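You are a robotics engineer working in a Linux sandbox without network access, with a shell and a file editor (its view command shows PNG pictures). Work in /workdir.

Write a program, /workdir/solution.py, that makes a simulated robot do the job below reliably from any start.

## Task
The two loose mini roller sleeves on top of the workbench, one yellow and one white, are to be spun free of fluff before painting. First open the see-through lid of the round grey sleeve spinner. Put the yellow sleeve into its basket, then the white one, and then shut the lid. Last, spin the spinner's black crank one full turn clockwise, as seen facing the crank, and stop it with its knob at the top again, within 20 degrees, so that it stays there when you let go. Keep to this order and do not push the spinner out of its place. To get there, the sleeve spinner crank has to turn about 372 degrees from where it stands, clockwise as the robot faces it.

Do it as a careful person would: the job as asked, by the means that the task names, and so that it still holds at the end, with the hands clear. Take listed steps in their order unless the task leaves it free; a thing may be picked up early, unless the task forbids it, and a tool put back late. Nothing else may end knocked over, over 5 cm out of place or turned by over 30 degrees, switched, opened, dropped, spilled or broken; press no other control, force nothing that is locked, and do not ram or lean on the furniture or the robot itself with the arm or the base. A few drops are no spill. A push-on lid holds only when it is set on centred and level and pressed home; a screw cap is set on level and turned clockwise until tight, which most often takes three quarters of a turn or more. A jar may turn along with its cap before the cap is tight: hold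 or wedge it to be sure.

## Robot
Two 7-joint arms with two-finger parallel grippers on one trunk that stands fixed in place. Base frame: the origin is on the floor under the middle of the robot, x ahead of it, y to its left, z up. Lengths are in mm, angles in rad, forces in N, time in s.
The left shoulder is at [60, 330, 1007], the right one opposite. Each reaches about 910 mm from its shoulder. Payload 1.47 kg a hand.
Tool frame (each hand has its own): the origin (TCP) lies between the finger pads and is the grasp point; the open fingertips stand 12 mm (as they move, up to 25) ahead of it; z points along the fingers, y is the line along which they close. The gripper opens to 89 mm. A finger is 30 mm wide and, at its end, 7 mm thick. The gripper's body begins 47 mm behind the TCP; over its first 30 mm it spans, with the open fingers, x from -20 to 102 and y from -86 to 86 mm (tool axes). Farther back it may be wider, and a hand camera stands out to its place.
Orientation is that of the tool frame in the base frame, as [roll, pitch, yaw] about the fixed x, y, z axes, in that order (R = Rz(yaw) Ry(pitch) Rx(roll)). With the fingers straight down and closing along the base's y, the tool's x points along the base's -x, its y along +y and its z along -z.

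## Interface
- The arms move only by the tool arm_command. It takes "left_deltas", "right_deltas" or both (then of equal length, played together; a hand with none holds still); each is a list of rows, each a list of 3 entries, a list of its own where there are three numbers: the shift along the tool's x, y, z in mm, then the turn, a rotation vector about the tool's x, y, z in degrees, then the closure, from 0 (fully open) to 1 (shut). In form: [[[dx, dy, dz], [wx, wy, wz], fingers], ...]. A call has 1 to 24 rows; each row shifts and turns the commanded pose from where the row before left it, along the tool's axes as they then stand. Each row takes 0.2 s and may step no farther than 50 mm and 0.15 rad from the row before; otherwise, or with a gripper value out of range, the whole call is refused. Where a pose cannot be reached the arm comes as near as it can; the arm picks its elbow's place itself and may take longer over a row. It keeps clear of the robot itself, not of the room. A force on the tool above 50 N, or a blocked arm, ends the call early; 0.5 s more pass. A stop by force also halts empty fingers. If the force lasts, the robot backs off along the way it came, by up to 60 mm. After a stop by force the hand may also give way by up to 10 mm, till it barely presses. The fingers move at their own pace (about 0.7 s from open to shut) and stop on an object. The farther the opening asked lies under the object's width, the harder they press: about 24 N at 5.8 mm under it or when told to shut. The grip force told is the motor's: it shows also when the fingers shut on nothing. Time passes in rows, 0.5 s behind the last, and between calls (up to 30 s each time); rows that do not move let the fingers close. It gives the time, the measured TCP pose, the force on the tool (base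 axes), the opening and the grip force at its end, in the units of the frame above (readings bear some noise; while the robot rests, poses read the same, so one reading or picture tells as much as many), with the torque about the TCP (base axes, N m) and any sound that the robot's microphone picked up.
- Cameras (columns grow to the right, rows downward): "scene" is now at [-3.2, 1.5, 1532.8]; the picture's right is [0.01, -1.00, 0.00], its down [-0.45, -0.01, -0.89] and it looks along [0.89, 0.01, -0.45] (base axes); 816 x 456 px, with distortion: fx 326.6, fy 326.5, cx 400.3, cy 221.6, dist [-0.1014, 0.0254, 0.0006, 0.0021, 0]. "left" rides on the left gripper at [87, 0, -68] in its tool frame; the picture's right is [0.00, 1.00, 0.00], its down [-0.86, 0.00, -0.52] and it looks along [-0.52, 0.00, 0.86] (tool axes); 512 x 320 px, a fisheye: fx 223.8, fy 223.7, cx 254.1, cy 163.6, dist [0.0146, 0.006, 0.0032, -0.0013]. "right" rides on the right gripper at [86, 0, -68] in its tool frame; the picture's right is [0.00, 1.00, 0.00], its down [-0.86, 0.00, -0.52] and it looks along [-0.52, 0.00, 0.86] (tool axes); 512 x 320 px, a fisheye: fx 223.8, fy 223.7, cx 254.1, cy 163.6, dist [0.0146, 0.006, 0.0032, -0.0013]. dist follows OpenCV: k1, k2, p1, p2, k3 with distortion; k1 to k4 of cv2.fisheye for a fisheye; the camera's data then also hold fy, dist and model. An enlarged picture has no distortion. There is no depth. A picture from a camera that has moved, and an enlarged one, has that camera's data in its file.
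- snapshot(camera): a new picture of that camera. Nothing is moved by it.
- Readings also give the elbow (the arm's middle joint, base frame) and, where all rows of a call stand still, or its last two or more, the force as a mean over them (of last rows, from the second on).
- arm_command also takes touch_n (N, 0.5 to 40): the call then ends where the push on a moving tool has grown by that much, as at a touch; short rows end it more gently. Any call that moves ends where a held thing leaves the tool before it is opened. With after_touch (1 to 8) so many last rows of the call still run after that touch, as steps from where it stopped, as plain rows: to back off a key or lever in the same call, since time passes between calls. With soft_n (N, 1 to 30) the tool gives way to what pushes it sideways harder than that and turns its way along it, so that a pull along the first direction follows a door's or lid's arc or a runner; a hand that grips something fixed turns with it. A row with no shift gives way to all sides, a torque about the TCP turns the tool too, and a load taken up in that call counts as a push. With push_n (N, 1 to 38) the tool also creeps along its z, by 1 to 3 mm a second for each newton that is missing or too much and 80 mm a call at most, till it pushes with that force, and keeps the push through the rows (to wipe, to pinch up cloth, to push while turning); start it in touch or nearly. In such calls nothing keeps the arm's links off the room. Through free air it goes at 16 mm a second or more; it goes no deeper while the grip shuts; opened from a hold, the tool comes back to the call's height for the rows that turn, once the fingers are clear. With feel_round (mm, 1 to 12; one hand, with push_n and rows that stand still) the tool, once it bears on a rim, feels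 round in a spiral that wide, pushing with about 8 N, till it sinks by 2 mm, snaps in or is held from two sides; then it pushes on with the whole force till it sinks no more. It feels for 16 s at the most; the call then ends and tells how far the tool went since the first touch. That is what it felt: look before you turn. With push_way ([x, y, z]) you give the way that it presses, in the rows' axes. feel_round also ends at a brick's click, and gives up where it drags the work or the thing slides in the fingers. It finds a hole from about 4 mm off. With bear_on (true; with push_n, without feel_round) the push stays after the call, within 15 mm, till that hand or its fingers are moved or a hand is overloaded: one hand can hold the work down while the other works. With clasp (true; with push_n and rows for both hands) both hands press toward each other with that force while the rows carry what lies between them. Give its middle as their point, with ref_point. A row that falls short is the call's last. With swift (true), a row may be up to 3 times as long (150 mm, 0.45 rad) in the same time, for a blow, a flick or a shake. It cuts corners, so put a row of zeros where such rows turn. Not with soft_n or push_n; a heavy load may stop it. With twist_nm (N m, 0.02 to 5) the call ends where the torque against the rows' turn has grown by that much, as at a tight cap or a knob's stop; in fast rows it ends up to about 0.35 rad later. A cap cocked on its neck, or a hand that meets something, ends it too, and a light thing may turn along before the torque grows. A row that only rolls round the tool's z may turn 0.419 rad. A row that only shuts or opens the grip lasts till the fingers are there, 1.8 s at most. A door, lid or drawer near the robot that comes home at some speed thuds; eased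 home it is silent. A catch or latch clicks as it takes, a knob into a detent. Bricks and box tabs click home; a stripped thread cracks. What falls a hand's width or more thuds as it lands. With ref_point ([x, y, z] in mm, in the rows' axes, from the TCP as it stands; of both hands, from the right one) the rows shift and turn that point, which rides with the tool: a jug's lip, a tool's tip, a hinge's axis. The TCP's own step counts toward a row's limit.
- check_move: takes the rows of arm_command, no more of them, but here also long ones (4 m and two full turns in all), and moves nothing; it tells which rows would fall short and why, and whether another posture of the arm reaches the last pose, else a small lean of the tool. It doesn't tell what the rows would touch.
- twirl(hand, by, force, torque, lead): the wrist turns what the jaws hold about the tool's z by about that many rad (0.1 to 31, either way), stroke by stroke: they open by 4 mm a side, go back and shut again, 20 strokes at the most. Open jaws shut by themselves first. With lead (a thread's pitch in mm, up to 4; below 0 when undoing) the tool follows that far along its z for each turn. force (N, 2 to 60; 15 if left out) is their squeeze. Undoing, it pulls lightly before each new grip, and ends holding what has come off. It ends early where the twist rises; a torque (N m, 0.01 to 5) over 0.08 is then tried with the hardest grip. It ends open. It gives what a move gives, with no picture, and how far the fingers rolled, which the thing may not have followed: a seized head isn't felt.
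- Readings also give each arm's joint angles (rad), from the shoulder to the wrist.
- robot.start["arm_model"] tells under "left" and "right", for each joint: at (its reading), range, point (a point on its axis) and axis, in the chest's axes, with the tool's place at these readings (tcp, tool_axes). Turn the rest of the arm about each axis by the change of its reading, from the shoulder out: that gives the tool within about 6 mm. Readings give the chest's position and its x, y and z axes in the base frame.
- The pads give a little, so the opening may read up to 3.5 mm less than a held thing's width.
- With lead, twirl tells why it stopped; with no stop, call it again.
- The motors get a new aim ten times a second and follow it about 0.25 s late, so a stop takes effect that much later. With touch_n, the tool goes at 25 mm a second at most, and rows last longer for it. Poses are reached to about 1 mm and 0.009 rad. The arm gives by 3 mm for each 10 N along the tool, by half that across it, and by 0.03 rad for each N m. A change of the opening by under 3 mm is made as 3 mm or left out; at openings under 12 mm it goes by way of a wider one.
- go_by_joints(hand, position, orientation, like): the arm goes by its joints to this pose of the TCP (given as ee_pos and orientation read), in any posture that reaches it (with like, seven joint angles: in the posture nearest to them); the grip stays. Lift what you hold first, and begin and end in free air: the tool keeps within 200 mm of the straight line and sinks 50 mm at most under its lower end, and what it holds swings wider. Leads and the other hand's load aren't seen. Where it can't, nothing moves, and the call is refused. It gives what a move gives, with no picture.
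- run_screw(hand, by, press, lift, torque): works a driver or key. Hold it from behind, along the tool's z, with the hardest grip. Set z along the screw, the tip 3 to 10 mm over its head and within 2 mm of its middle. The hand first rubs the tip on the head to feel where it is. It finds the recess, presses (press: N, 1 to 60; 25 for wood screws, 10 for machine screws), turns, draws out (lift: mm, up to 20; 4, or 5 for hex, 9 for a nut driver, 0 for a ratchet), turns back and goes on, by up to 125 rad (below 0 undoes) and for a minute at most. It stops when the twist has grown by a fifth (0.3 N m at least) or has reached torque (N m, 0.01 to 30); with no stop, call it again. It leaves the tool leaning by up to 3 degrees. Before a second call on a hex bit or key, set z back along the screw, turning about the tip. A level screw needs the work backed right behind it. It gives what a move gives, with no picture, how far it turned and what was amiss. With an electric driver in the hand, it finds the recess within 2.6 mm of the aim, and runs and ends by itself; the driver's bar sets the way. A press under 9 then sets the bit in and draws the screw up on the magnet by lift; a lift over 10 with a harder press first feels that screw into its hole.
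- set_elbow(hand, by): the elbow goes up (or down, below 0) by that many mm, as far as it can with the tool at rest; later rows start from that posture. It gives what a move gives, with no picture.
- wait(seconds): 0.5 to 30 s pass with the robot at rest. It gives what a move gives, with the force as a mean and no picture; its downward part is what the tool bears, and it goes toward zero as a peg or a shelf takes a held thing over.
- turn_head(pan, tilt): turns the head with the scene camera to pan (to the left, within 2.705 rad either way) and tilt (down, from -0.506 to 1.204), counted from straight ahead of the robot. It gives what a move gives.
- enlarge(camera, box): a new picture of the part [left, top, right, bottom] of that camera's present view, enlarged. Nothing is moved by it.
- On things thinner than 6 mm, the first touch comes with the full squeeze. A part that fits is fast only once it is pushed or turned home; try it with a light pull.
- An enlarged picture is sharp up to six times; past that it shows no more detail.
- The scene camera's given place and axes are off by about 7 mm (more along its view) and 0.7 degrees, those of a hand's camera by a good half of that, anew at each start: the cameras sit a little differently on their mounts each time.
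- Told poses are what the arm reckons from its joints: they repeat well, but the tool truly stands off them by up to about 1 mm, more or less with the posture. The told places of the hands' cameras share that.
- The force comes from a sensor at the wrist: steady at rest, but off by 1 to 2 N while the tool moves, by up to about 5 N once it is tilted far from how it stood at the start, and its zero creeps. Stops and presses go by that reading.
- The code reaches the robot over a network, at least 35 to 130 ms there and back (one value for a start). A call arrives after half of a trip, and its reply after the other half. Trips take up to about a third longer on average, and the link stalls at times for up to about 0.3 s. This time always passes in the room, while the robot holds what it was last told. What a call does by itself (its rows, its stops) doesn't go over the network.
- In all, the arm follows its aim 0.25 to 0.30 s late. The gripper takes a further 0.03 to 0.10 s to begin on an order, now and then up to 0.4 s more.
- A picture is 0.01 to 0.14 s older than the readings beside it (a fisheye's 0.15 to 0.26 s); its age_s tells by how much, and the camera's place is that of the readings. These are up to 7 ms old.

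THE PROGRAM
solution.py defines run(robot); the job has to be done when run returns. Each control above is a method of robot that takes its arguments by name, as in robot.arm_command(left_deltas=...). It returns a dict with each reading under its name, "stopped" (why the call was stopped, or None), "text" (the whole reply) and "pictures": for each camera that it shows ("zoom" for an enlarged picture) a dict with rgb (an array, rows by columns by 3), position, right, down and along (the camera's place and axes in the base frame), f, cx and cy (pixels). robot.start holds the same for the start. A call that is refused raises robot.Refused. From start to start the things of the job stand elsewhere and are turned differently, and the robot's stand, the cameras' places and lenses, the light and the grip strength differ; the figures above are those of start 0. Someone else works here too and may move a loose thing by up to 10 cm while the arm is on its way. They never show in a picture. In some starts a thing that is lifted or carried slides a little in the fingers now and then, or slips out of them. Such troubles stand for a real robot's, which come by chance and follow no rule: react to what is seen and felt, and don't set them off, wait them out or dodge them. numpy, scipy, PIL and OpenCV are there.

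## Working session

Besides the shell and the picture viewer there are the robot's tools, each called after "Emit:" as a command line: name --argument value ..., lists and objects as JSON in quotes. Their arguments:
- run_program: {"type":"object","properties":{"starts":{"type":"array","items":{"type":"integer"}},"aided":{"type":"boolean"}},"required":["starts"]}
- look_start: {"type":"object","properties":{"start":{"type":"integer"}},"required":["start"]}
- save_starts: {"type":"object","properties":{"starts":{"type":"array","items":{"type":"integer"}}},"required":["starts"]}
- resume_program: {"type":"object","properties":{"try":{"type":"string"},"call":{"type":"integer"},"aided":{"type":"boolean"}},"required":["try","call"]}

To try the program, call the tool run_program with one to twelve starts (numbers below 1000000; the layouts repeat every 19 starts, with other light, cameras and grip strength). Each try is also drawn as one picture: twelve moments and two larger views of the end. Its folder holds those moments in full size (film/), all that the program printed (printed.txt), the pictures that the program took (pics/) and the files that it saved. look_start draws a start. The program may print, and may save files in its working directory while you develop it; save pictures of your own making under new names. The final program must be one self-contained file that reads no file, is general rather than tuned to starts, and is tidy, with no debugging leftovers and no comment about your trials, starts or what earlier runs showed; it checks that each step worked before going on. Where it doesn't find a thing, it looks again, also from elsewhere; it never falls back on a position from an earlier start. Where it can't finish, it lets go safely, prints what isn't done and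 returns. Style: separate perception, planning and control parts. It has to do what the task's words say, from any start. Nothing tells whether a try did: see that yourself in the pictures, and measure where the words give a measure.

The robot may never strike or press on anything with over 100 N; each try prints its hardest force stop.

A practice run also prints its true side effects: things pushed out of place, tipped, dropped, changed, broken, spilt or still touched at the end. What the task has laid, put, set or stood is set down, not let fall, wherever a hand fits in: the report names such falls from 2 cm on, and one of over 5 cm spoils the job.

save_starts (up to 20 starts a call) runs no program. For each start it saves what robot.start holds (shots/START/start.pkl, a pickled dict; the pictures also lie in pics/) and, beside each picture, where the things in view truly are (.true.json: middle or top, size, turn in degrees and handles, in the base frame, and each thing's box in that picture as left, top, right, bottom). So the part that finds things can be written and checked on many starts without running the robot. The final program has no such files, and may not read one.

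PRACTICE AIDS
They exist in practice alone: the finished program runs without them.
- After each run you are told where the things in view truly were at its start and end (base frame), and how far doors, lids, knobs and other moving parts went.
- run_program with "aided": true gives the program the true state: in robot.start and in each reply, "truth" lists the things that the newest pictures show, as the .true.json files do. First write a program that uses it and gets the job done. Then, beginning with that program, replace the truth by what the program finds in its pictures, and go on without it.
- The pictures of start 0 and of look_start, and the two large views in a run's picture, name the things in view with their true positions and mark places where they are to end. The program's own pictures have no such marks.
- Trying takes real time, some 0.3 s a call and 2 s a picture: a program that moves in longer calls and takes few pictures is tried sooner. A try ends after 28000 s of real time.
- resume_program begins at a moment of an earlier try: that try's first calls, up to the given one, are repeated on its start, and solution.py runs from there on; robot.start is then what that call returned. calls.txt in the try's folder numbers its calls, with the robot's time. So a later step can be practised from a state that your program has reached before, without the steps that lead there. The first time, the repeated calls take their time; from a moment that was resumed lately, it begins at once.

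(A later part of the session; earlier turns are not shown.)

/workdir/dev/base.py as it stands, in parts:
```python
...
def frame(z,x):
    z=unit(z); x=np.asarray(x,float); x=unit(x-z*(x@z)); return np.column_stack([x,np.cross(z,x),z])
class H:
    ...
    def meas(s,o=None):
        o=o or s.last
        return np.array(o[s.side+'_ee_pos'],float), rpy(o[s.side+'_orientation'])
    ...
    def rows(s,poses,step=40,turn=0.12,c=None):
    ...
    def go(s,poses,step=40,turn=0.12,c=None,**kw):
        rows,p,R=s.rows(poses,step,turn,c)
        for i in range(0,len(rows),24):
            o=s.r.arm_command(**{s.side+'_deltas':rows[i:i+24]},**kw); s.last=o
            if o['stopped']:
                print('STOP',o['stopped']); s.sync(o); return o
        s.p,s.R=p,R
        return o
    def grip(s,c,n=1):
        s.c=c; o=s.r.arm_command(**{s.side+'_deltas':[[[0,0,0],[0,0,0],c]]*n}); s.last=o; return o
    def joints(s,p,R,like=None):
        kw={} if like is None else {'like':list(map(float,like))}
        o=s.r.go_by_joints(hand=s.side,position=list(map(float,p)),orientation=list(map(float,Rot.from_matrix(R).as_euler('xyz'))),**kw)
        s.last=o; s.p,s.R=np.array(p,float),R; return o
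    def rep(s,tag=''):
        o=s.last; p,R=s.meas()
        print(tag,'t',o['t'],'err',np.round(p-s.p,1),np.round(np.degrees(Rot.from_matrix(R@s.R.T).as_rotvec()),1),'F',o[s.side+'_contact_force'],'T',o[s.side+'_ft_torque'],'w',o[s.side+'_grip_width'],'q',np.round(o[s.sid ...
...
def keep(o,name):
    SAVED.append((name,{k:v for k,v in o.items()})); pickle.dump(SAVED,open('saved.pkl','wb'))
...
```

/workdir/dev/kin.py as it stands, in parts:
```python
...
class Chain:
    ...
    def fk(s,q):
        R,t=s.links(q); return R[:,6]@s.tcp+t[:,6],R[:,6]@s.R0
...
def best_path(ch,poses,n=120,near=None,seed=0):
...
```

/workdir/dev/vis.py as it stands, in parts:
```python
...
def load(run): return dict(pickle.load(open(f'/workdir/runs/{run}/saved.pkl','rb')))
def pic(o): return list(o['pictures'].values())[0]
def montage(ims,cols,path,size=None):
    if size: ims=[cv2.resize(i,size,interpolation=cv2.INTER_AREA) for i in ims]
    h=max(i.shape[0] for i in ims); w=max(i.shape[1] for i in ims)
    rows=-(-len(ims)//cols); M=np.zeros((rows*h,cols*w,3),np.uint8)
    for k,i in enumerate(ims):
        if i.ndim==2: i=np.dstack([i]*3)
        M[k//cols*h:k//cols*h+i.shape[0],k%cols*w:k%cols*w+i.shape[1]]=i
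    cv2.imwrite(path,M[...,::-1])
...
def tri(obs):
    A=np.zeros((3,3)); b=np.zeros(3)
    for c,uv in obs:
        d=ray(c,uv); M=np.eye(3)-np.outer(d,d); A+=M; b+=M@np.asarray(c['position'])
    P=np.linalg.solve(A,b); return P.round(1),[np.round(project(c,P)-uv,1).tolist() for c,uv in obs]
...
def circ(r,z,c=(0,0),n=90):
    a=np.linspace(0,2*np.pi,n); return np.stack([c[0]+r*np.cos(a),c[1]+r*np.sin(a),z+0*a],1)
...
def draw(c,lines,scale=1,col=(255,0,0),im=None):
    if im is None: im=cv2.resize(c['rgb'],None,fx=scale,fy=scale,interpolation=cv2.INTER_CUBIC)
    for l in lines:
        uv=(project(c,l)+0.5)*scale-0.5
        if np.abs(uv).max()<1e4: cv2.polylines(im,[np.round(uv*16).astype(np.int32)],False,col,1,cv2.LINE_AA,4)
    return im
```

View /tmp/a.png

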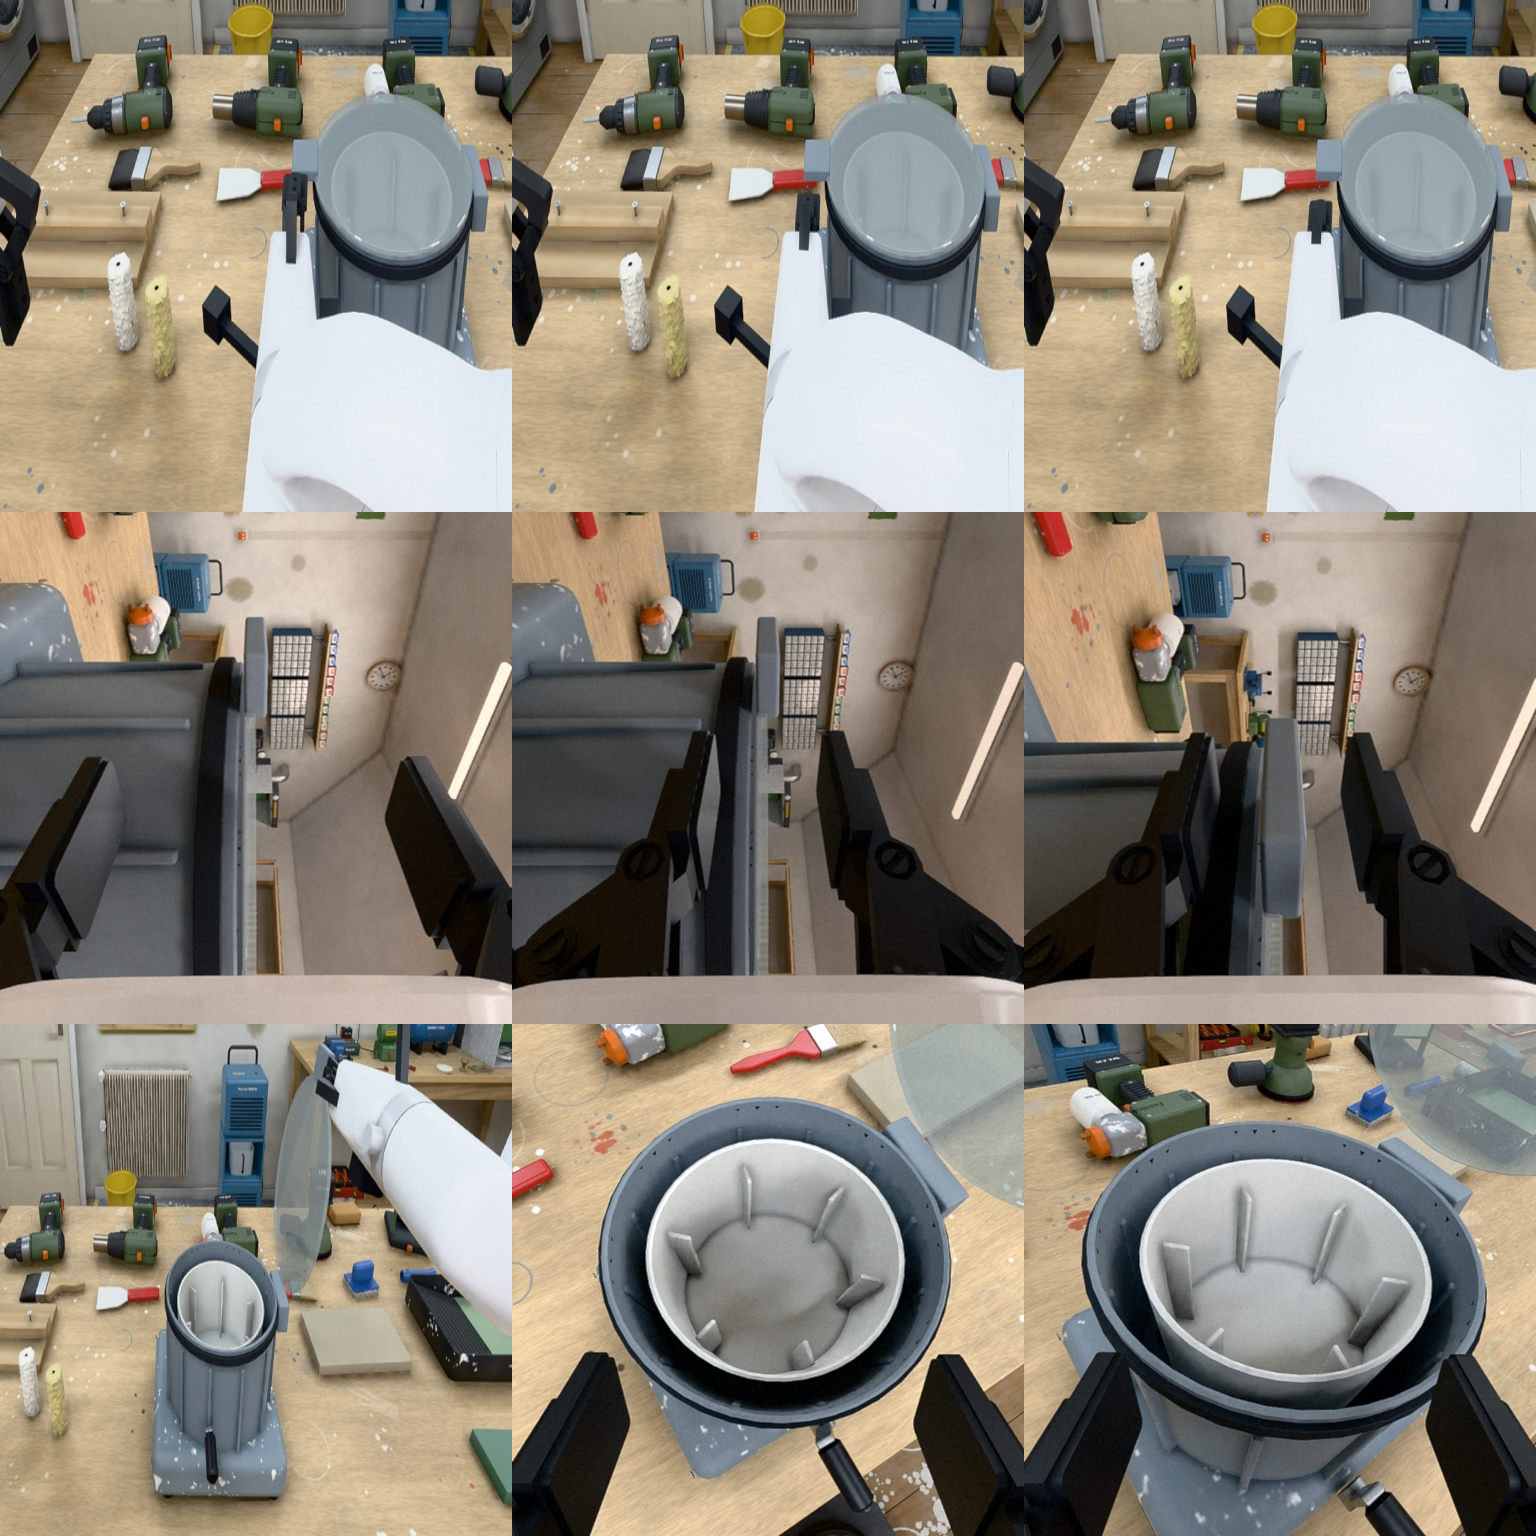

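```bash
cd /workdir && python3 -c "
import sys; sys.path.insert(0,'dev')
from vis import *
d=load('005_start0')
a,b=pic(d['in0']),pic(d['in1'])
B=np.array([640,-100,0])
print('rib top', tri([(a,(750-512,1166-1024)),(b,(1243-1024,1187-1024))])[0]-B, tri([(a,(838-512,1188-1024)),(b,(1344-1024,1207-1024))])[0]-B)
print('rib top inner', tri([(a,(690-512,1243-1024)),(b,(1187-1024,1248-1024))])[0]-B, tri([(a,(863-512,1277-1024)),(b,(1383-1024,1281-1024))])[0]-B)
print('rib bot', tri([(a,(750-512,1226-1024)),(b,(1242-1024,1271-1024))])[0]-B, tri([(a,(817-512,1240-1024)),(b,(1315-1024,1286-1024))])[0]-B)
M=[circ(120,1108),circ(116,1108),circ(93,1090),circ(90,1090),circ(78,977),circ(123,1104),circ(123,1090)]
montage([draw(c,[m+B for m in M],1.5) for c in (a,b)],2,'/tmp/a.png')
"
cat > dev/e1.py <<'EOF'
np.set_printoptions(precision=2,suppress=True,linewidth=150)
def tr(robot):
    T=robot.snapshot(camera='left')['truth']
    return {t['name'].split()[-1]:t.get('now',t.get('centre')) for t in T if t['name'].split()[-1] in ('crank','spinner')}
def run(robot):
    A=H(robot,'left'); Rr=H(robot,'right'); C={s:Chain(robot.start,s) for s in ('left','right')}
    B=np.array([640,-100,0.])
    def crank(th,tilt=25,back=0,r=55):
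        th=math.radians(th); tilt=math.radians(tilt)
        z=np.array([math.cos(tilt),0,-math.sin(tilt)])
        return B+[-190,20-r*math.sin(th),955+r*math.cos(th)+10]-z*back,frame(z,[1,0,1.5])
    P=[(crank(-12,back=80)[0]+[0,100,150],crank(0)[1]),crank(-12,back=80)]+[crank(a) for a in range(-12,361,30)]
    Q,*r=best_path(C['left'],P,near=C['left'].at); print(r)
    A.joints(*P[0],like=Q[0]); A.rep('via')
    A.go([P[1]],c=0.5); A.rep('pre'); keep(robot.enlarge(camera='left',box=[134,80,374,320]),'pre')
    A.go([crank(-12)],step=15); keep(robot.enlarge(camera='left',box=[134,80,374,320]),'at')
    A.grip(0.69); A.rep('fork'); print('   ',tr(robot))
    for a in (0,10,20,30,45,60):
        A.go([crank(a)],step=5); A.rep(a); print('   ',tr(robot))
    A.grip(0.4); robot.wait(seconds=2); print('released',tr(robot)); robot.wait(seconds=5); print('released',tr(robot))
    A.go([crank(45)],step=5); A.grip(0.69); print('   ',tr(robot))
    A.grip(1); A.rep('grip'); print('   ',tr(robot))
    for a in range(60,361,15):
        A.go([crank(a-10),crank(a-5),crank(a)],step=8); A.rep(a); print('   ',tr(robot))
    A.grip(0.4); A.go([crank(0,back=80)]); robot.wait(seconds=3); print(tr(robot))
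EOF
cat dev/base.py dev/kin.py dev/e1.py > solution.py
```

```text
rib top [  81.2  -25.3 1066.9] [  24.4  -81.1 1067.6]
rib top inner [  39.7   49.7 1074.9] [ -48.   -54.3 1066. ]
rib bot [ 69.5 -21.2 974.6] [ 23.9 -80.4 960.9]
```

View /tmp/a.png

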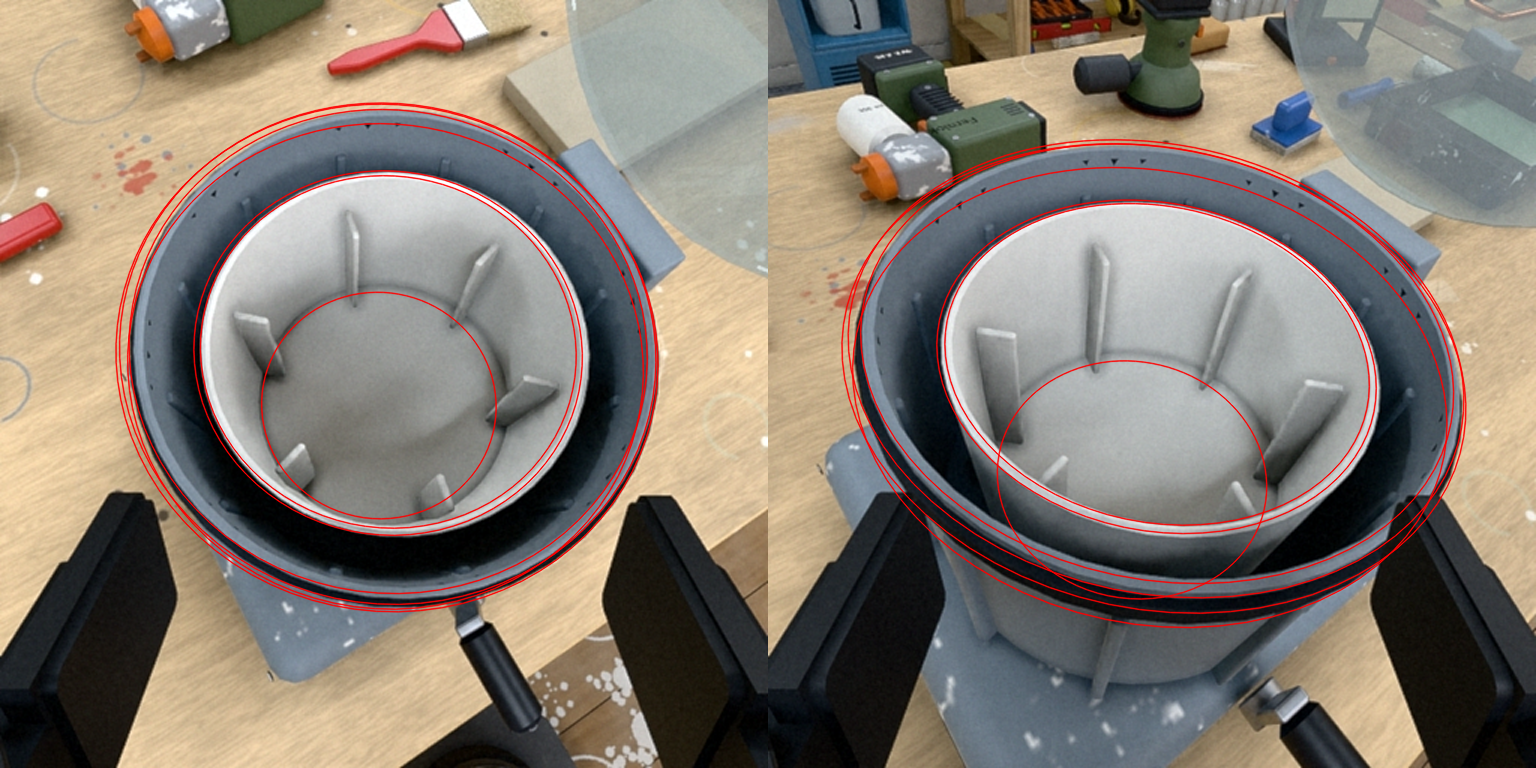

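Emit:
run_program --starts '[0]' --aided true

```text
start 0: the program ran to its end; ended at 65 s after 75 calls; force stops 0; side effects: none; picture: runs/006_start0/film.png
truly, at the start (base frame, mm): sleeve spinner lid middle [640.0, -89.0, 1112.0], turned to -0.0 degrees (shut 0.0, open 100.0); new mini sleeve middle [632.0, 286.0, 930.0], turned 51.0 degrees; new mini sleeve middle [665.0, 363.0, 930.0], turned 146.0 degrees; sleeve spinner crank middle [481.0, -72.0, 993.0], turned to 168.0 degrees (shut 0.0, open 360.0); sleeve spinner basket middle [640.0, -100.0, 1014.0], turned to 1008.0 degrees (shut 0.0, open 360.0)
truly, at the end (base frame, mm): sleeve spinner lid middle [640.0, -89.0, 1112.0], turned to -0.0 degrees (shut 0.0, open 100.0); new mini sleeve middle [632.0, 286.0, 930.0], turned 51.0 degrees; new mini sleeve middle [665.0, 363.0, 930.0], turned 146.0 degrees; sleeve spinner crank middle [481.0, -63.0, 920.0], turned to 746.0 degrees (shut 0.0, open 360.0); sleeve spinner basket middle [640.0, -100.0, 1014.0], turned to 4475.9 degrees (shut 0.0, open 360.0); sleeve spinner middle [640.0, -95.0, 994.0], turned 180.0 degrees
truly, parts that move: sleeve spinner lid turns from 0 (shut) to 100 (open) degrees: -0 at the start, -0 to -0 on the way, -0 at the end; sleeve spinner crank turns from 0 (shut) to 360 (open) degrees: 168 at the start, 168 to 746 on the way, 746 at the end; sleeve spinner basket turns from 0 (shut) to 360 (open) degrees: 1008 at the start, 1008 to 4475.9 on the way, 4475.9 at the end
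 -1.62  0.9   2.36]
    {'crank': 392.6, 'spinner': [640.0, -95.0, 994.0]}
195 t 43.9 err [0.5 0.3 0.5] [-0.   0.1  0.1] F [-0.9, -1.0, -0.8] T [0.07, -0.17, 0.15] w 0.0 q [ 1.23  0.22 -0.17  2.24 -1.64  0.89  2.37]
    {'crank': 410.4, 'spinner': [640.0, -95.0, 994.0]}
210 t 45.1 err [ 0.1 -1.   1.3] [-0.1  0.   0. ] F [-1.1, -2.5, 0.2] T [0.08, -0.15, 0.12] w 0.0 q [ 1.22  0.18 -0.18  2.28 -1.66  0.88  2.37]
    {'crank': 427.2, 'spinner': [640.0, -95.0, 994.0]}
225 t 46.6 err [-1.4 -1.3  0.4] [ 0.1  0.  -0. ] F [-2.7, -3.1, -0.4] T [0.07, -0.19, 0.08] w 0.0 q [ 1.21  0.13 -0.18  2.31 -1.66  0.88  2.35]
    {'crank': 442.3, 'spinner': [640.0, -95.0, 994.0]}
240 t 48.0 err [-0.2  0.1  0.1] [0.  0.  0.1] F [-0.8, -0.3, -0.9] T [0.03, -0.16, 0.03] w 0.0 q [ 1.2   0.08 -0.19  2.34 -1.66  0.88  2.33]
    {'crank': 467.9, 'spinner': [640.0, -95.0, 994.0]}
255 t 49.3 err [0.  0.2 1.3] [-0.  -0.   0.2] F [-1.0, -0.7, -1.0] T [0.05, -0.2, 0.09] w 0.0 q [ 1.2   0.04 -0.19  2.35 -1.64  0.88  2.29]
    {'crank': 488.0, 'spinner': [640.0, -95.0, 994.0]}
270 t 50.8 err [-0.1  0.   0.8] [-0.1 -0.   0.1] F [-0.9, -0.5, -0.6] T [0.03, -0.14, 0.07] w 0.0 q [ 1.2   0.   -0.18  2.36 -1.62  0.88  2.25]
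    {'crank': 495.1, 'spinner': [640.0, -95.0, 994.0]}
285 t 52.1 err [-0.6 -0.   1.1] [-0.1 -0.1  0. ] F [-2.6, -0.8, -0.4] T [0.04, -0.19, 0.05] w 0.0 q [ 1.19 -0.03 -0.18  2.35 -1.6   0.88  2.2 ]
    {'crank': 504.2, 'spinner': [640.0, -95.0, 994.0]}
300 t 53.4 err [-0.1 -0.1  0.8] [-0.   0.   0.1] F [-0.6, -0.5, -1.0] T [0.04, -0.17, 0.07] w 0.0 q [ 1.2  -0.04 -0.17  2.32 -1.56  0.89  2.16]
    {'crank': 519.8, 'spinner': [640.0, -95.0, 994.0]}
315 t 54.8 err [-0.7 -0.5  0.8] [-0.   0.   0.1] F [-0.9, -0.6, -0.8] T [0.04, -0.17, 0.09] w 0.0 q [ 1.2  -0.03 -0.16  2.29 -1.53  0.9   2.12]
    {'crank': 526.5, 'spinner': [640.0, -95.0, 994.0]}
330 t 56.1 err [-0.2  0.1  0.4] [-0.   0.   0.1] F [-1.1, -0.5, -0.6] T [0.03, -0.14, 0.08] w 0.0 q [ 1.2  -0.02 -0.15  2.25 -1.5   0.91  2.09]
    {'crank': 542.6, 'spinner': [640.0, -95.0, 994.0]}
345 t 57.4 err [0.1 0.2 0.6] [-0.   0.   0.1] F [-0.4, -0.4, -0.8] T [0.03, -0.14, 0.06] w 0.0 q [ 1.21  0.01 -0.14  2.2  -1.47  0.92  2.07]
    {'crank': 554.1, 'spinner': [640.0, -95.0, 994.0]}
360 t 58.7 err [-0.4 -0.2  0. ] [-0.   0.1  0.1] F [-1.2, -0.6, -0.9] T [0.05, -0.19, 0.07] w 0.0 q [ 1.22  0.05 -0.13  2.16 -1.45  0.93  2.06]
    {'crank': 570.3, 'spinner': [640.0, -95.0, 994.0]}
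{'crank': 746.0, 'spinner': [640.0, -95.0, 994.0]}
```

```bash
cd /workdir && sed -n '4,60p' runs/006_start0/printed.txt | sed -e "s/, 'spinner.*//; s/ q \[.*//" | tr '\n' ' ' | sed 's/}/\n/g; s/168.0/168.0\n/; s/\([0-9]\) \([0-9a-z]* t \)/\1\n\2/g' | cut -c1-200
```

```text
fork t 9.9 err [-0.2  0.1  0.1] [-0.   0.   0.1] F [-1.0, -0.7, -0.7] T [0.05, -0.16, 0.09] w 27.6     {'crank': 168.0
 0 t 11.2 err [-0.4 -0.4  0.1] [-0.   0.   0.1] F [-1.1, -0.5, -0.5] T [0.03, -0.14, 0.08] w 27.6     {'crank': 182.1
10 t 12.3 err [-0.1 -0.  -0.1] [-0.   0.   0.1] F [-0.8, -0.9, -0.5] T [0.05, -0.12, 0.13] w 27.6     {'crank': 188.1
20 t 13.5 err [-1.3 -1.5 -0.1] [-0.   0.1  0. ] F [-0.1, -3.3, -2.0] T [0.04, -0.18, 0.08] w 28.3     {'crank': 205.0
30 t 14.7 err [-0.4 -0.3  0.3] [-0.   0.1  0.1] F [-1.0, -0.4, -0.3] T [0.02, -0.11, 0.05] w 27.6     {'crank': 208.0
45 t 16.1 err [ 0.  -0.3  0.2] [-0.   0.   0.1] F [-1.1, -0.5, -0.6] T [0.04, -0.16, 0.08] w 27.6     {'crank': 228.1
60 t 17.4 err [-0.6  0.   0.7] [-0.   0.   0.1] F [-1.1, -0.6, -0.7] T [0.04, -0.16, 0.09] w 27.6     {'crank': 235.3 released {'crank': 366.0 released {'crank': 371.8     {'crank': 371.8
grip t 30.8 err [-0.3  0.2  0.7] [-0.   0.1  0.1] F [-0.7, -0.8, -0.9] T [0.05, -0.16, 0.11] w 0.0     {'crank': 371.8
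60 t 32.1 err [-0.6 -0.4  0.2] [0.  0.  0.1] F [-0.9, -0.7, -0.6] T [0.04, -0.14, 0.11] w 0.0     {'crank': 371.8
75 t 33.3 err [-0.3  0.4 -0.2] [0.  0.1 0.1] F [-0.6, -0.7, -0.5] T [0.04, -0.1, 0.1] w 0.0     {'crank': 371.8
90 t 34.6 err [-0.3  0.1  0.2] [-0.   0.1  0.1] F [-0.5, -0.6, -0.6] T [0.04, -0.12, 0.08] w 0.0     {'crank': 371.8
105 t 35.9 err [-0.2  0.5  0.7] [0.  0.  0.1] F [-0.5, -0.8, -0.9] T [0.04, -0.16, 0.11] w 0.0     {'crank': 371.8
120 t 37.2 err [-0.5  0.4  0.4] [0.  0.1 0.1] F [-1.0, -0.6, -1.0] T [0.04, -0.2, 0.09] w 0.0     {'crank': 371.8
135 t 38.5 err [ 0.  -0.2  0.1] [-0.1  0.1  0.1] F [-0.3, -0.8, -0.5] T [0.05, -0.1, 0.12] w 0.0     {'crank': 371.8
150 t 39.8 err [-0.2  0.5  1. ] [-0.1  0.1  0.1] F [-0.7, -0.8, -0.5] T [0.06, -0.13, 0.11] w 0.0     {'crank': 371.8
165 t 41.1 err [0.1 0.3 1.2] [-0.1  0.1  0.1] F [-0.9, -0.5, -0.9] T [0.03, -0.18, 0.07] w 0.0     {'crank': 371.8
180 t 42.4 err [0.2 0.3 0.3] [-0.   0.1  0.1] F [-0.8, -0.6, -0.5] T [0.04, -0.12, 0.09] w 0.0     {'crank': 392.6
195 t 43.9 err [0.5 0.3 0.5] [-0.   0.1  0.1] F [-0.9, -1.0, -0.8] T [0.07, -0.17, 0.15] w 0.0     {'crank': 410.4
210 t 45.1 err [ 0.1 -1.   1.3] [-0.1  0.   0. ] F [-1.1, -2.5, 0.2] T [0.08, -0.15, 0.12] w 0.0     {'crank': 427.2
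225 t 46.6 err [-1.4 -1.3  0.4] [ 0.1  0.  -0. ] F [-2.7, -3.1, -0.4] T [0.07, -0.19, 0.08] w 0.0     {'crank': 442.3
240 t 48.0 err [-0.2  0.1  0.1] [0.  0.  0.1] F [-0.8, -0.3, -0.9] T [0.03, -0.16, 0.03] w 0.0     {'crank': 467.9
255 t 49.3 err [0.  0.2 1.3] [-0.  -0.   0.2] F [-1.0, -0.7, -1.0] T [0.05, -0.2, 0.09] w 0.0     {'crank': 488.0
270 t 50.8 err [-0.1  0.   0.8] [-0.1 -0.   0.1] F [-0.9, -0.5, -0.6] T [0.03, -0.14, 0.07] w 0.0     {'crank': 495.1
285 t 52.1 err [-0.6 -0.   1.1] [-0.1 -0.1  0. ] F [-2.6, -0.8, -0.4] T [0.04, -0.19, 0.05] w 0.0     {'crank': 504.2
300 t 53.4 err [-0.1 -0.1  0.8] [-0.   0.   0.1] F [-0.6, -0.5, -1.0] T [0.04, -0.17, 0.07] w 0.0     {'crank': 519.8
315 t 54.8 err [-0.7 -0.5  0.8] [-0.   0.   0.1] F [-0.9, -0.6, -0.8] T [0.04, -0.17, 0.09] w 0.0     {'crank': 526.5
330 t 56.1 err [-0.2  0.1  0.4] [-0.   0.   0.1] F [-1.1, -0.5, -0.6] T [0.03, -0.14, 0.08] w 0.0     {'crank': 542.6 
```

```bash
cd /workdir && cat > dev/e1.py <<'EOF'
np.set_printoptions(precision=2,suppress=True,linewidth=150)
def tr(robot):
    T=robot.snapshot(camera='left')['truth']
    return [t.get('now',t.get('centre')) for t in T if t['name'].split()[-1] in ('crank',)]
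def run(robot):
    A=H(robot,'left'); Rr=H(robot,'right'); C={s:Chain(robot.start,s) for s in ('left','right')}
    B=np.array([640,-100,0.])
    def crank(th,tilt=25,back=0,r=55):
        th=math.radians(th); tilt=math.radians(tilt)
        z=np.array([math.cos(tilt),0,-math.sin(tilt)])
        return B+[-188,20-r*math.sin(th),955+r*math.cos(th)+8]-z*back,frame(z,[1,0,1.5])
    P=[(crank(-12,back=80)[0]+[0,100,150],crank(0)[1]),crank(-12,back=80)]+[crank(a) for a in range(-12,361,30)]
    Q,*r=best_path(C['left'],P,near=C['left'].at)
    A.joints(*P[0],like=Q[0])
    A.go([P[1]],c=0.5)
    A.go([crank(-12)],step=15)
    A.grip(0.69); A.grip(1); A.rep('grip'); print('   ',tr(robot))
    for a in range(0,361,20):
        A.go([crank(a-15),crank(a-10),crank(a-5),crank(a)] if a else [crank(0)],step=8); o=A.last
        print(a,tr(robot)[0]-180-a,o['left_contact_force'],o['left_ft_torque'],o['left_grip_width'],o['left_gripper_force'],A.meas()[0]-A.p)
        if a in (0,100,180,280,360): keep(robot.enlarge(camera='left',box=[174,160,334,320]),f'k{a}')
    robot.wait(seconds=1.5);A.grip(0.69); print(tr(robot)); A.grip(0.4); A.go([crank(0,back=80)]); robot.wait(seconds=3); print(tr(robot))
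EOF
cat dev/base.py dev/kin.py dev/e1.py > solution.py
```

```text
(no output)
```

Emit:
run_program --starts '[0]' --aided true

```text
start 0: the program ran to its end; ended at 51 s after 56 calls; force stops 0; side effects: none; picture: runs/007_start0/film.png
truly, at the start (base frame, mm): sleeve spinner lid middle [640.0, -89.0, 1112.0], turned to -0.0 degrees (shut 0.0, open 100.0); new mini sleeve middle [632.0, 286.0, 930.0], turned 51.0 degrees; new mini sleeve middle [665.0, 363.0, 930.0], turned 146.0 degrees; sleeve spinner crank middle [481.0, -72.0, 993.0], turned to 168.0 degrees (shut 0.0, open 360.0); sleeve spinner basket middle [640.0, -100.0, 1014.0], turned to 1008.0 degrees (shut 0.0, open 360.0)
truly, at the end (base frame, mm): sleeve spinner lid middle [638.0, -88.0, 1112.0], turned to -0.0 degrees (shut 0.0, open 100.0); new mini sleeve middle [632.0, 286.0, 930.0], turned 51.0 degrees; new mini sleeve middle [665.0, 363.0, 930.0], turned 146.0 degrees; sleeve spinner crank middle [479.0, -87.0, 918.0], turned to 347.0 degrees (shut 0.0, open 360.0); sleeve spinner basket middle [638.0, -100.0, 1014.0], turned to 2081.8 degrees (shut 0.0, open 360.0); sleeve spinner middle [638.0, -95.0, 994.0], turned 180.0 degrees
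truly, parts that move: sleeve spinner lid turns from 0 (shut) to 100 (open) degrees: -0 at the start, -0 to -0 on the way, -0 at the end; sleeve spinner crank turns from 0 (shut) to 360 (open) degrees: 168 at the start, 167.7 to 507.8 on the way, 347 at the end; sleeve spinner basket turns from 0 (shut) to 360 (open) degrees: 1008 at the start, 1006 to 3047.1 on the way, 2081.8 at the end
grip t 10.8 err [0.  0.1 0.4] [-0.3  0.  -0.1] F [-0.9, -2.4, -0.5] T [-0.03, -0.14, 0.1] w 22.1 q [ 1.18  0.02 -0.11  2.2  -1.48  0.92  2.08]
    [167.7]
0 -0.5 [0.6, -1.9, -0.1] [0.0, -0.2, 0.26] 21.1 23.8 [0.1 0.1 0.3]
20 -1.5999999999999943 [0.0, 1.7, -0.2] [0.21, -0.17, 0.14] 22.1 23.7 [ 0.2   1.01 -0.28]
40 -1.9000000000000057 [-1.4, 3.2, 0.5] [0.3, -0.16, 0.13] 21.6 23.8 [0.2  0.95 0.27]
60 -1.5999999999999943 [-0.5, -1.7, -0.5] [-0.18, -0.03, 0.06] 21.1 24.5 [0.2  0.43 0.7 ]
80 -7.0 [-2.3, 0.4, 2.2] [0.26, -0.23, 0.13] 22.1 23.7 [0.3  1.06 4.15]
100 -9.5 [0.5, -4.3, 1.1] [0.17, -0.18, -0.03] 21.1 24.2 [ 0.3  -1.14  3.65]
120 -13.300000000000011 [4.5, -12.6, -0.8] [0.22, -0.24, 0.1] 22.1 24.0 [ 0.3  -5.17  3.3 ]
140 -13.899999999999977 [3.6, -12.2, -0.6] [0.34, -0.05, -0.2] 21.6 24.1 [-2.   -4.85  1.13]
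160 -7.899999999999977 [-1.7, -4.5, -1.8] [0.05, 0.0, -0.18] 21.1 23.8 [-2.3  -1.09 -3.42]
180 -7.800000000000011 [-3.5, 0.2, -0.9] [-0.1, 0.0, -0.37] 22.1 23.5 [-2.5  0.8 -2.4]
200 -8.0 [-2.8, -1.7, -3.0] [0.21, 0.16, -0.31] 22.1 23.4 [-1.8   0.59 -1.52]
220 -8.800000000000011 [-3.3, -0.9, -1.4] [0.22, 0.09, -0.38] 21.6 23.3 [-1.3   1.15 -1.17]
240 -9.300000000000011 [-6.0, 3.7, -0.9] [0.13, 0.05, -0.33] 22.1 23.9 [-0.7   3.07  0.3 ]
260 -11.199999999999989 [-5.8, 6.0, -0.8] [0.23, 0.04, -0.11] 22.1 23.9 [-0.3   4.84  0.65]
280 -13.5 [-9.6, 12.3, -0.4] [0.3, 0.14, 0.16] 21.6 24.1 [0.   8.14 1.15]
300 -15.100000000000023 [-10.5, 15.6, 2.4] [0.49, 0.06, 0.39] 21.1 23.8 [0.2  9.57 4.1 ]
320 -15.199999999999989 [-12.8, 19.8, 14.0] [0.67, -0.09, 0.53] 16.8 23.6 [ 1.6  10.65 11.77]
STOP stopped in row 4 (left hand): the held thing left the tool; the commanded pose is now the measured one
340 -12.899999999999977 [-0.7, -0.9, -0.6] [0.06, -0.13, 0.12] 0.0 19.5 [0. 0. 0.]
360 -81.10000000000002 [-0.9, -1.0, -0.6] [0.06, -0.14, 0.13] 0.0 19.9 [-1.9 -0.4 -2.9]
[347.0]
[347.0]
```

```bash
cd /workdir && cat > dev/e1.py <<'EOF'
np.set_printoptions(precision=2,suppress=True,linewidth=150)
def run(robot):
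    A=H(robot,'left'); B=H(robot,'right'); C={s:Chain(robot.start,s) for s in ('left','right')}
    for h,sg in ((A,1),(B,1)):
        q=C[h.side].at.copy(); q[0]-=math.pi/2; p,R=C[h.side].fk(q); o=h.joints(p[0],R[0],like=q); h.rep('park'); print(q,p)
    keep(robot.snapshot(camera='scene'),'parked')
    o=robot.turn_head(pan=0.0,tilt=0.45); cam=robot.snapshot(camera='scene')['pictures']['scene']
    eye=cam['position']; v=cam['along']; dn=cam['down']; rt=cam['right']
    for name,z,x in (('side',rt,-dn),('face',rt,v)):
        p=eye+v*450+rt*70; R=frame(z,x)
        Q,*r=best_path(C['left'],[(p,R)],near=np.array(A.last['left_joint angles']))
        A.joints(p,R,like=Q[0]); A.rep(name)
        for c in ((0.6,) if name=='side' else (0.6,0.0,0.75,0.4)):
            o=A.grip(c); z=robot.enlarge(camera='scene',box=[270,135,490,305]); z['read']=o; keep(z,f'{name}{c}')
        z=robot.snapshot(camera='scene'); z['read']=o; keep(z,name)
EOF
cat dev/base.py dev/kin.py dev/e1.py > solution.py
```

```text
(no output)
```

Emit:
run_program --starts '[0]' --aided true

```text
start 0: the program crashed; ended at 7 s after 6 calls; force stops 0; side effects: none; picture: runs/008_start0/film.png
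truly, at the start (base frame, mm): sleeve spinner lid middle [640.0, -89.0, 1112.0], turned to -0.0 degrees (shut 0.0, open 100.0); new mini sleeve middle [632.0, 286.0, 930.0], turned 51.0 degrees; new mini sleeve middle [665.0, 363.0, 930.0], turned 146.0 degrees; sleeve spinner crank middle [481.0, -72.0, 993.0], turned to 168.0 degrees (shut 0.0, open 360.0); sleeve spinner basket middle [640.0, -100.0, 1014.0], turned to 1008.0 degrees (shut 0.0, open 360.0)
truly, at the end (base frame, mm): sleeve spinner lid middle [640.0, -89.0, 1112.0], turned to -0.0 degrees (shut 0.0, open 100.0); new mini sleeve middle [632.0, 286.0, 930.0], turned 51.0 degrees; new mini sleeve middle [665.0, 363.0, 930.0], turned 146.0 degrees; sleeve spinner crank middle [481.0, -72.0, 993.0], turned to 168.0 degrees (shut 0.0, open 360.0)
truly, parts that move: sleeve spinner lid turns from 0 (shut) to 100 (open) degrees: -0 at the start, -0 to -0 on the way, -0 at the end; sleeve spinner crank turns from 0 (shut) to 360 (open) degrees: 168 at the start, 168 to 168 on the way, 168 at the end; sleeve spinner basket turns from 0 (shut) to 360 (open) degrees: 1008 at the start, 1008 to 1008 on the way, 1008 at the end
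park t 2.5 err [-0.9  0.   0.4] [-0.  -0.3 -0. ] F [0.1, 0.6, 0.2] T [-0.08, 0.02, 0.01] w 88.8 q [-0.04 -0.9  -0.57  1.69 -0.55  2.19 -2.33]
[-0.05 -0.9  -0.57  1.69 -0.54  2.18 -2.33] [[  59.1  596.7 1229.9]]
park t 5.1 err [-0.7  0.4  0.1] [0.1 0.  0.2] F [0.3, -0.1, -0.2] T [0.03, 0.04, 0.0] w 88.8 q [-0.54 -0.7  -0.49  1.73 -0.34  2.02 -2.66]
[-0.52 -0.7  -0.5   1.73 -0.35  2.03 -2.64] [[  60.1 -596.8 1229.3]]
Traceback (most recent call last):
  File "solution.py", line 107, in run
    A.joints(p,R,like=Q[0]); A.rep(name)
    ~~~~~~~~^^^^^^^^^^^^^^^
  File "solution.py", line 39, in joints
    o=s.r.go_by_joints(hand=s.side,position=list(map(float,p)),orientation=list(map(float,Rot.from_matrix(R).as_euler('xyz'))),**kw)
Refused: it found no way there; nothing moved
```

```bash
cd /workdir && cat >> dev/kin.py <<'EOF'
def travel(h,ch,q,n=3):
    q0=np.array(h.last[h.side+'_joint angles'])
    for k in range(1,n+1):
        qk=q0+(q-q0)*k/n; p,R=ch.fk(qk); h.joints(p[0],R[0],like=qk)
EOF
sed -i "s/A.joints(p,R,like=Q\[0\]); A.rep(name)/travel(A,C['left'],Q[0]); A.rep(name)/" dev/e1.py; cat dev/base.py dev/kin.py dev/e1.py > solution.py
```

```text
(no output)
```

Emit:
run_program --starts '[0]' --aided true

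```text
start 0: the program crashed; ended at 10 s after 8 calls; force stops 0; side effects: none; picture: runs/009_start0/film.png
truly, at the start (base frame, mm): sleeve spinner lid middle [640.0, -89.0, 1112.0], turned to -0.0 degrees (shut 0.0, open 100.0); new mini sleeve middle [632.0, 286.0, 930.0], turned 51.0 degrees; new mini sleeve middle [665.0, 363.0, 930.0], turned 146.0 degrees; sleeve spinner crank middle [481.0, -72.0, 993.0], turned to 168.0 degrees (shut 0.0, open 360.0); sleeve spinner basket middle [640.0, -100.0, 1014.0], turned to 1008.0 degrees (shut 0.0, open 360.0)
truly, at the end (base frame, mm): sleeve spinner lid middle [640.0, -89.0, 1112.0], turned to -0.0 degrees (shut 0.0, open 100.0); new mini sleeve middle [632.0, 286.0, 930.0], turned 51.0 degrees; new mini sleeve middle [665.0, 363.0, 930.0], turned 146.0 degrees; sleeve spinner crank middle [481.0, -72.0, 993.0], turned to 168.0 degrees (shut 0.0, open 360.0); sleeve spinner basket middle [640.0, -100.0, 1014.0], turned to 1008.0 degrees (shut 0.0, open 360.0)
truly, parts that move: sleeve spinner lid turns from 0 (shut) to 100 (open) degrees: -0 at the start, -0 to -0 on the way, -0 at the end; sleeve spinner crank turns from 0 (shut) to 360 (open) degrees: 168 at the start, 168 to 168 on the way, 168 at the end; sleeve spinner basket turns from 0 (shut) to 360 (open) degrees: 1008 at the start, 1008 to 1008 on the way, 1008 at the end
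park t 2.5 err [-0.9  0.   0.4] [-0.  -0.3 -0. ] F [0.1, 0.6, 0.2] T [-0.08, 0.02, 0.01] w 88.8 q [-0.04 -0.9  -0.57  1.69 -0.55  2.19 -2.33]
[-0.05 -0.9  -0.57  1.69 -0.54  2.18 -2.33] [[  59.1  596.7 1229.9]]
park t 5.1 err [-0.7  0.4  0.1] [0.1 0.  0.2] F [0.3, -0.1, -0.2] T [0.03, 0.04, 0.0] w 88.8 q [-0.54 -0.7  -0.49  1.73 -0.34  2.02 -2.66]
[-0.52 -0.7  -0.5   1.73 -0.35  2.03 -2.64] [[  60.1 -596.8 1229.3]]
Traceback (most recent call last):
  File "solution.py", line 111, in run
    travel(A,C['left'],Q[0]); A.rep(name)
    ~~~~~~^^^^^^^^^^^^^^^^^^
  File "solution.py", line 99, in travel
    qk=q0+(q-q0)*k/n; p,R=ch.fk(qk); h.joints(p[0],R[0],like=qk)
                                     ~~~~~~~~^^^^^^^^^^^^^^^^^^^
  File "solution.py", line 39, in joints
    o=s.r.go_by_joints(hand=s.side,position=list(map(float,p)),orientation=list(map(float,Rot.from_matrix(R).as_euler('xyz'))),**kw)
Refused: it found no way there; nothing moved
```

```bash
cd /workdir && python3 - <<'EOF'
s=open('dev/e1.py').read()
s=s.replace("        travel(A,C['left'],Q[0]); A.rep(name)\n","""        print(p,Q[0],r)
        try: travel(A,C['left'],Q[0])
        except robot.Refused as e:
            print(e); A.rep(); rows,_,_=A.rows([(p,R)],step=2000,turn=7); print(robot.check_move(left_deltas=rows)['text']); A.go([(p,R)])
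        A.rep(name)
""")
open('dev/e1.py','w').write(s)
EOF
cat dev/base.py dev/kin.py dev/e1.py > solution.py
```

```text
(no output)
```

Emit:
run_program --starts '[0]' --aided true

```text
start 0: the program ran to its end; ended at 23 s after 25 calls; force stops 0; side effects: none; picture: runs/010_start0/film.png
truly, at the start (base frame, mm): sleeve spinner lid middle [640.0, -89.0, 1112.0], turned to -0.0 degrees (shut 0.0, open 100.0); new mini sleeve middle [632.0, 286.0, 930.0], turned 51.0 degrees; new mini sleeve middle [665.0, 363.0, 930.0], turned 146.0 degrees; sleeve spinner crank middle [481.0, -72.0, 993.0], turned to 168.0 degrees (shut 0.0, open 360.0); sleeve spinner basket middle [640.0, -100.0, 1014.0], turned to 1008.0 degrees (shut 0.0, open 360.0)
truly, at the end (base frame, mm): sleeve spinner lid middle [640.0, -89.0, 1112.0], turned to -0.0 degrees (shut 0.0, open 100.0); new mini sleeve middle [632.0, 286.0, 930.0], turned 51.0 degrees; new mini sleeve middle [665.0, 363.0, 930.0], turned 146.0 degrees; sleeve spinner crank middle [481.0, -72.0, 993.0], turned to 168.0 degrees (shut 0.0, open 360.0); sleeve spinner basket middle [640.0, -100.0, 1014.0], turned to 1008.0 degrees (shut 0.0, open 360.0)
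truly, parts that move: sleeve spinner lid turns from 0 (shut) to 100 (open) degrees: -0 at the start, -0 to -0 on the way, -0 at the end; sleeve spinner crank turns from 0 (shut) to 360 (open) degrees: 168 at the start, 168 to 168 on the way, 168 at the end; sleeve spinner basket turns from 0 (shut) to 360 (open) degrees: 1008 at the start, 1008 to 1008 on the way, 1008 at the end
park t 2.5 err [-0.9  0.   0.4] [-0.  -0.3 -0. ] F [0.1, 0.6, 0.2] T [-0.08, 0.02, 0.01] w 88.8 q [-0.04 -0.9  -0.57  1.69 -0.55  2.19 -2.33]
[-0.05 -0.9  -0.57  1.69 -0.54  2.18 -2.33] [[  59.1  596.7 1229.9]]
park t 5.1 err [-0.7  0.4  0.1] [0.1 0.  0.2] F [0.3, -0.1, -0.2] T [0.03, 0.04, 0.0] w 88.8 q [-0.54 -0.7  -0.49  1.73 -0.34  2.02 -2.66]
[-0.52 -0.7  -0.5   1.73 -0.35  2.03 -2.64] [[  60.1 -596.8 1229.3]]
[ 402.25  -70.   1338.59] [ 0.05 -0.34  0.36  1.98  1.73  1.19 -1.21] [np.float64(0.3125378665882723), np.float64(1.1766041877560485), np.float64(1299.4040223516301)]
it found no way there; nothing moved
 t 10.0 err [ 0.  -0.5 -0.1] [ 0.3  0.1 -0.1] F [-0.3, -0.3, -1.0] T [-0.1, -0.04, 0.04] w 88.8 q [ 0.06 -0.52  0.03  1.88  0.95  1.52 -1.57]
every row is in reach
side t 12.4 err [ 0.3  0.2 -0.8] [0.1 0.4 0.1] F [-0.9, -1.2, -1.9] T [-0.26, 0.0, 0.14] w 88.8 q [ 0.25 -0.32  0.21  1.98  1.68  1.13 -1.22]
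[ 402.25  -70.   1338.59] [ 0.26 -0.32  0.2   1.98  1.68  1.13  0.35] [np.float64(0.45189291464742704), np.float64(1.1788068356939019), np.float64(1301.1743323163241)]
face t 18.0 err [ 0.5  0.2 -0.2] [ 0.3 -0.1 -0.1] F [-1.2, -0.7, -1.4] T [-0.21, 0.0, 0.19] w 35.5 q [ 0.29 -0.32  0.18  1.98  1.67  1.12  0.35]
```

```bash
cd /workdir && cat > /tmp/t.py <<'EOF'
import sys; sys.path.insert(0,'/workdir/dev')
from vis import *
from scipy.spatial.transform import Rotation as Rot
d=load('010_start0'); ims=[]
for k in ('side0.6','face0.6','face0.0','face0.75'):
    c=pic(d[k]); o=d[k]['read']; p=np.array(o['left_ee_pos']); R=Rot.from_euler('xyz',o['left_orientation']).as_matrix()
    ax=0 if k.startswith('side') else 1; L=[]; Z=[]
    for u in range(-100,121,20):
        a=np.zeros((2,3)); a[:,ax]=u; a[:,2]=(-200,40); (Z if u==0 else L).append(a@R.T+p)
    for z in range(-200,41,20):
        a=np.zeros((2,3)); a[:,ax]=(-100,120); a[:,2]=z; (Z if z==0 else L).append(a@R.T+p)
    im=draw(c,L,1.3,(0,200,0)); im=draw(c,Z,1.3,(255,0,0),im); ims.append(im); print(im.shape,o['left_grip_width'])
montage(ims,2,'/tmp/a.png')
montage([pic(d[k])['rgb'] for k in ('parked','side')],2,'/tmp/b.png')
EOF
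python3 /tmp/t.py
```

```text
(589, 1061, 3) 35.5
(589, 1061, 3) 35.5
(589, 1061, 3) 88.8
(589, 1061, 3) 21.6
```

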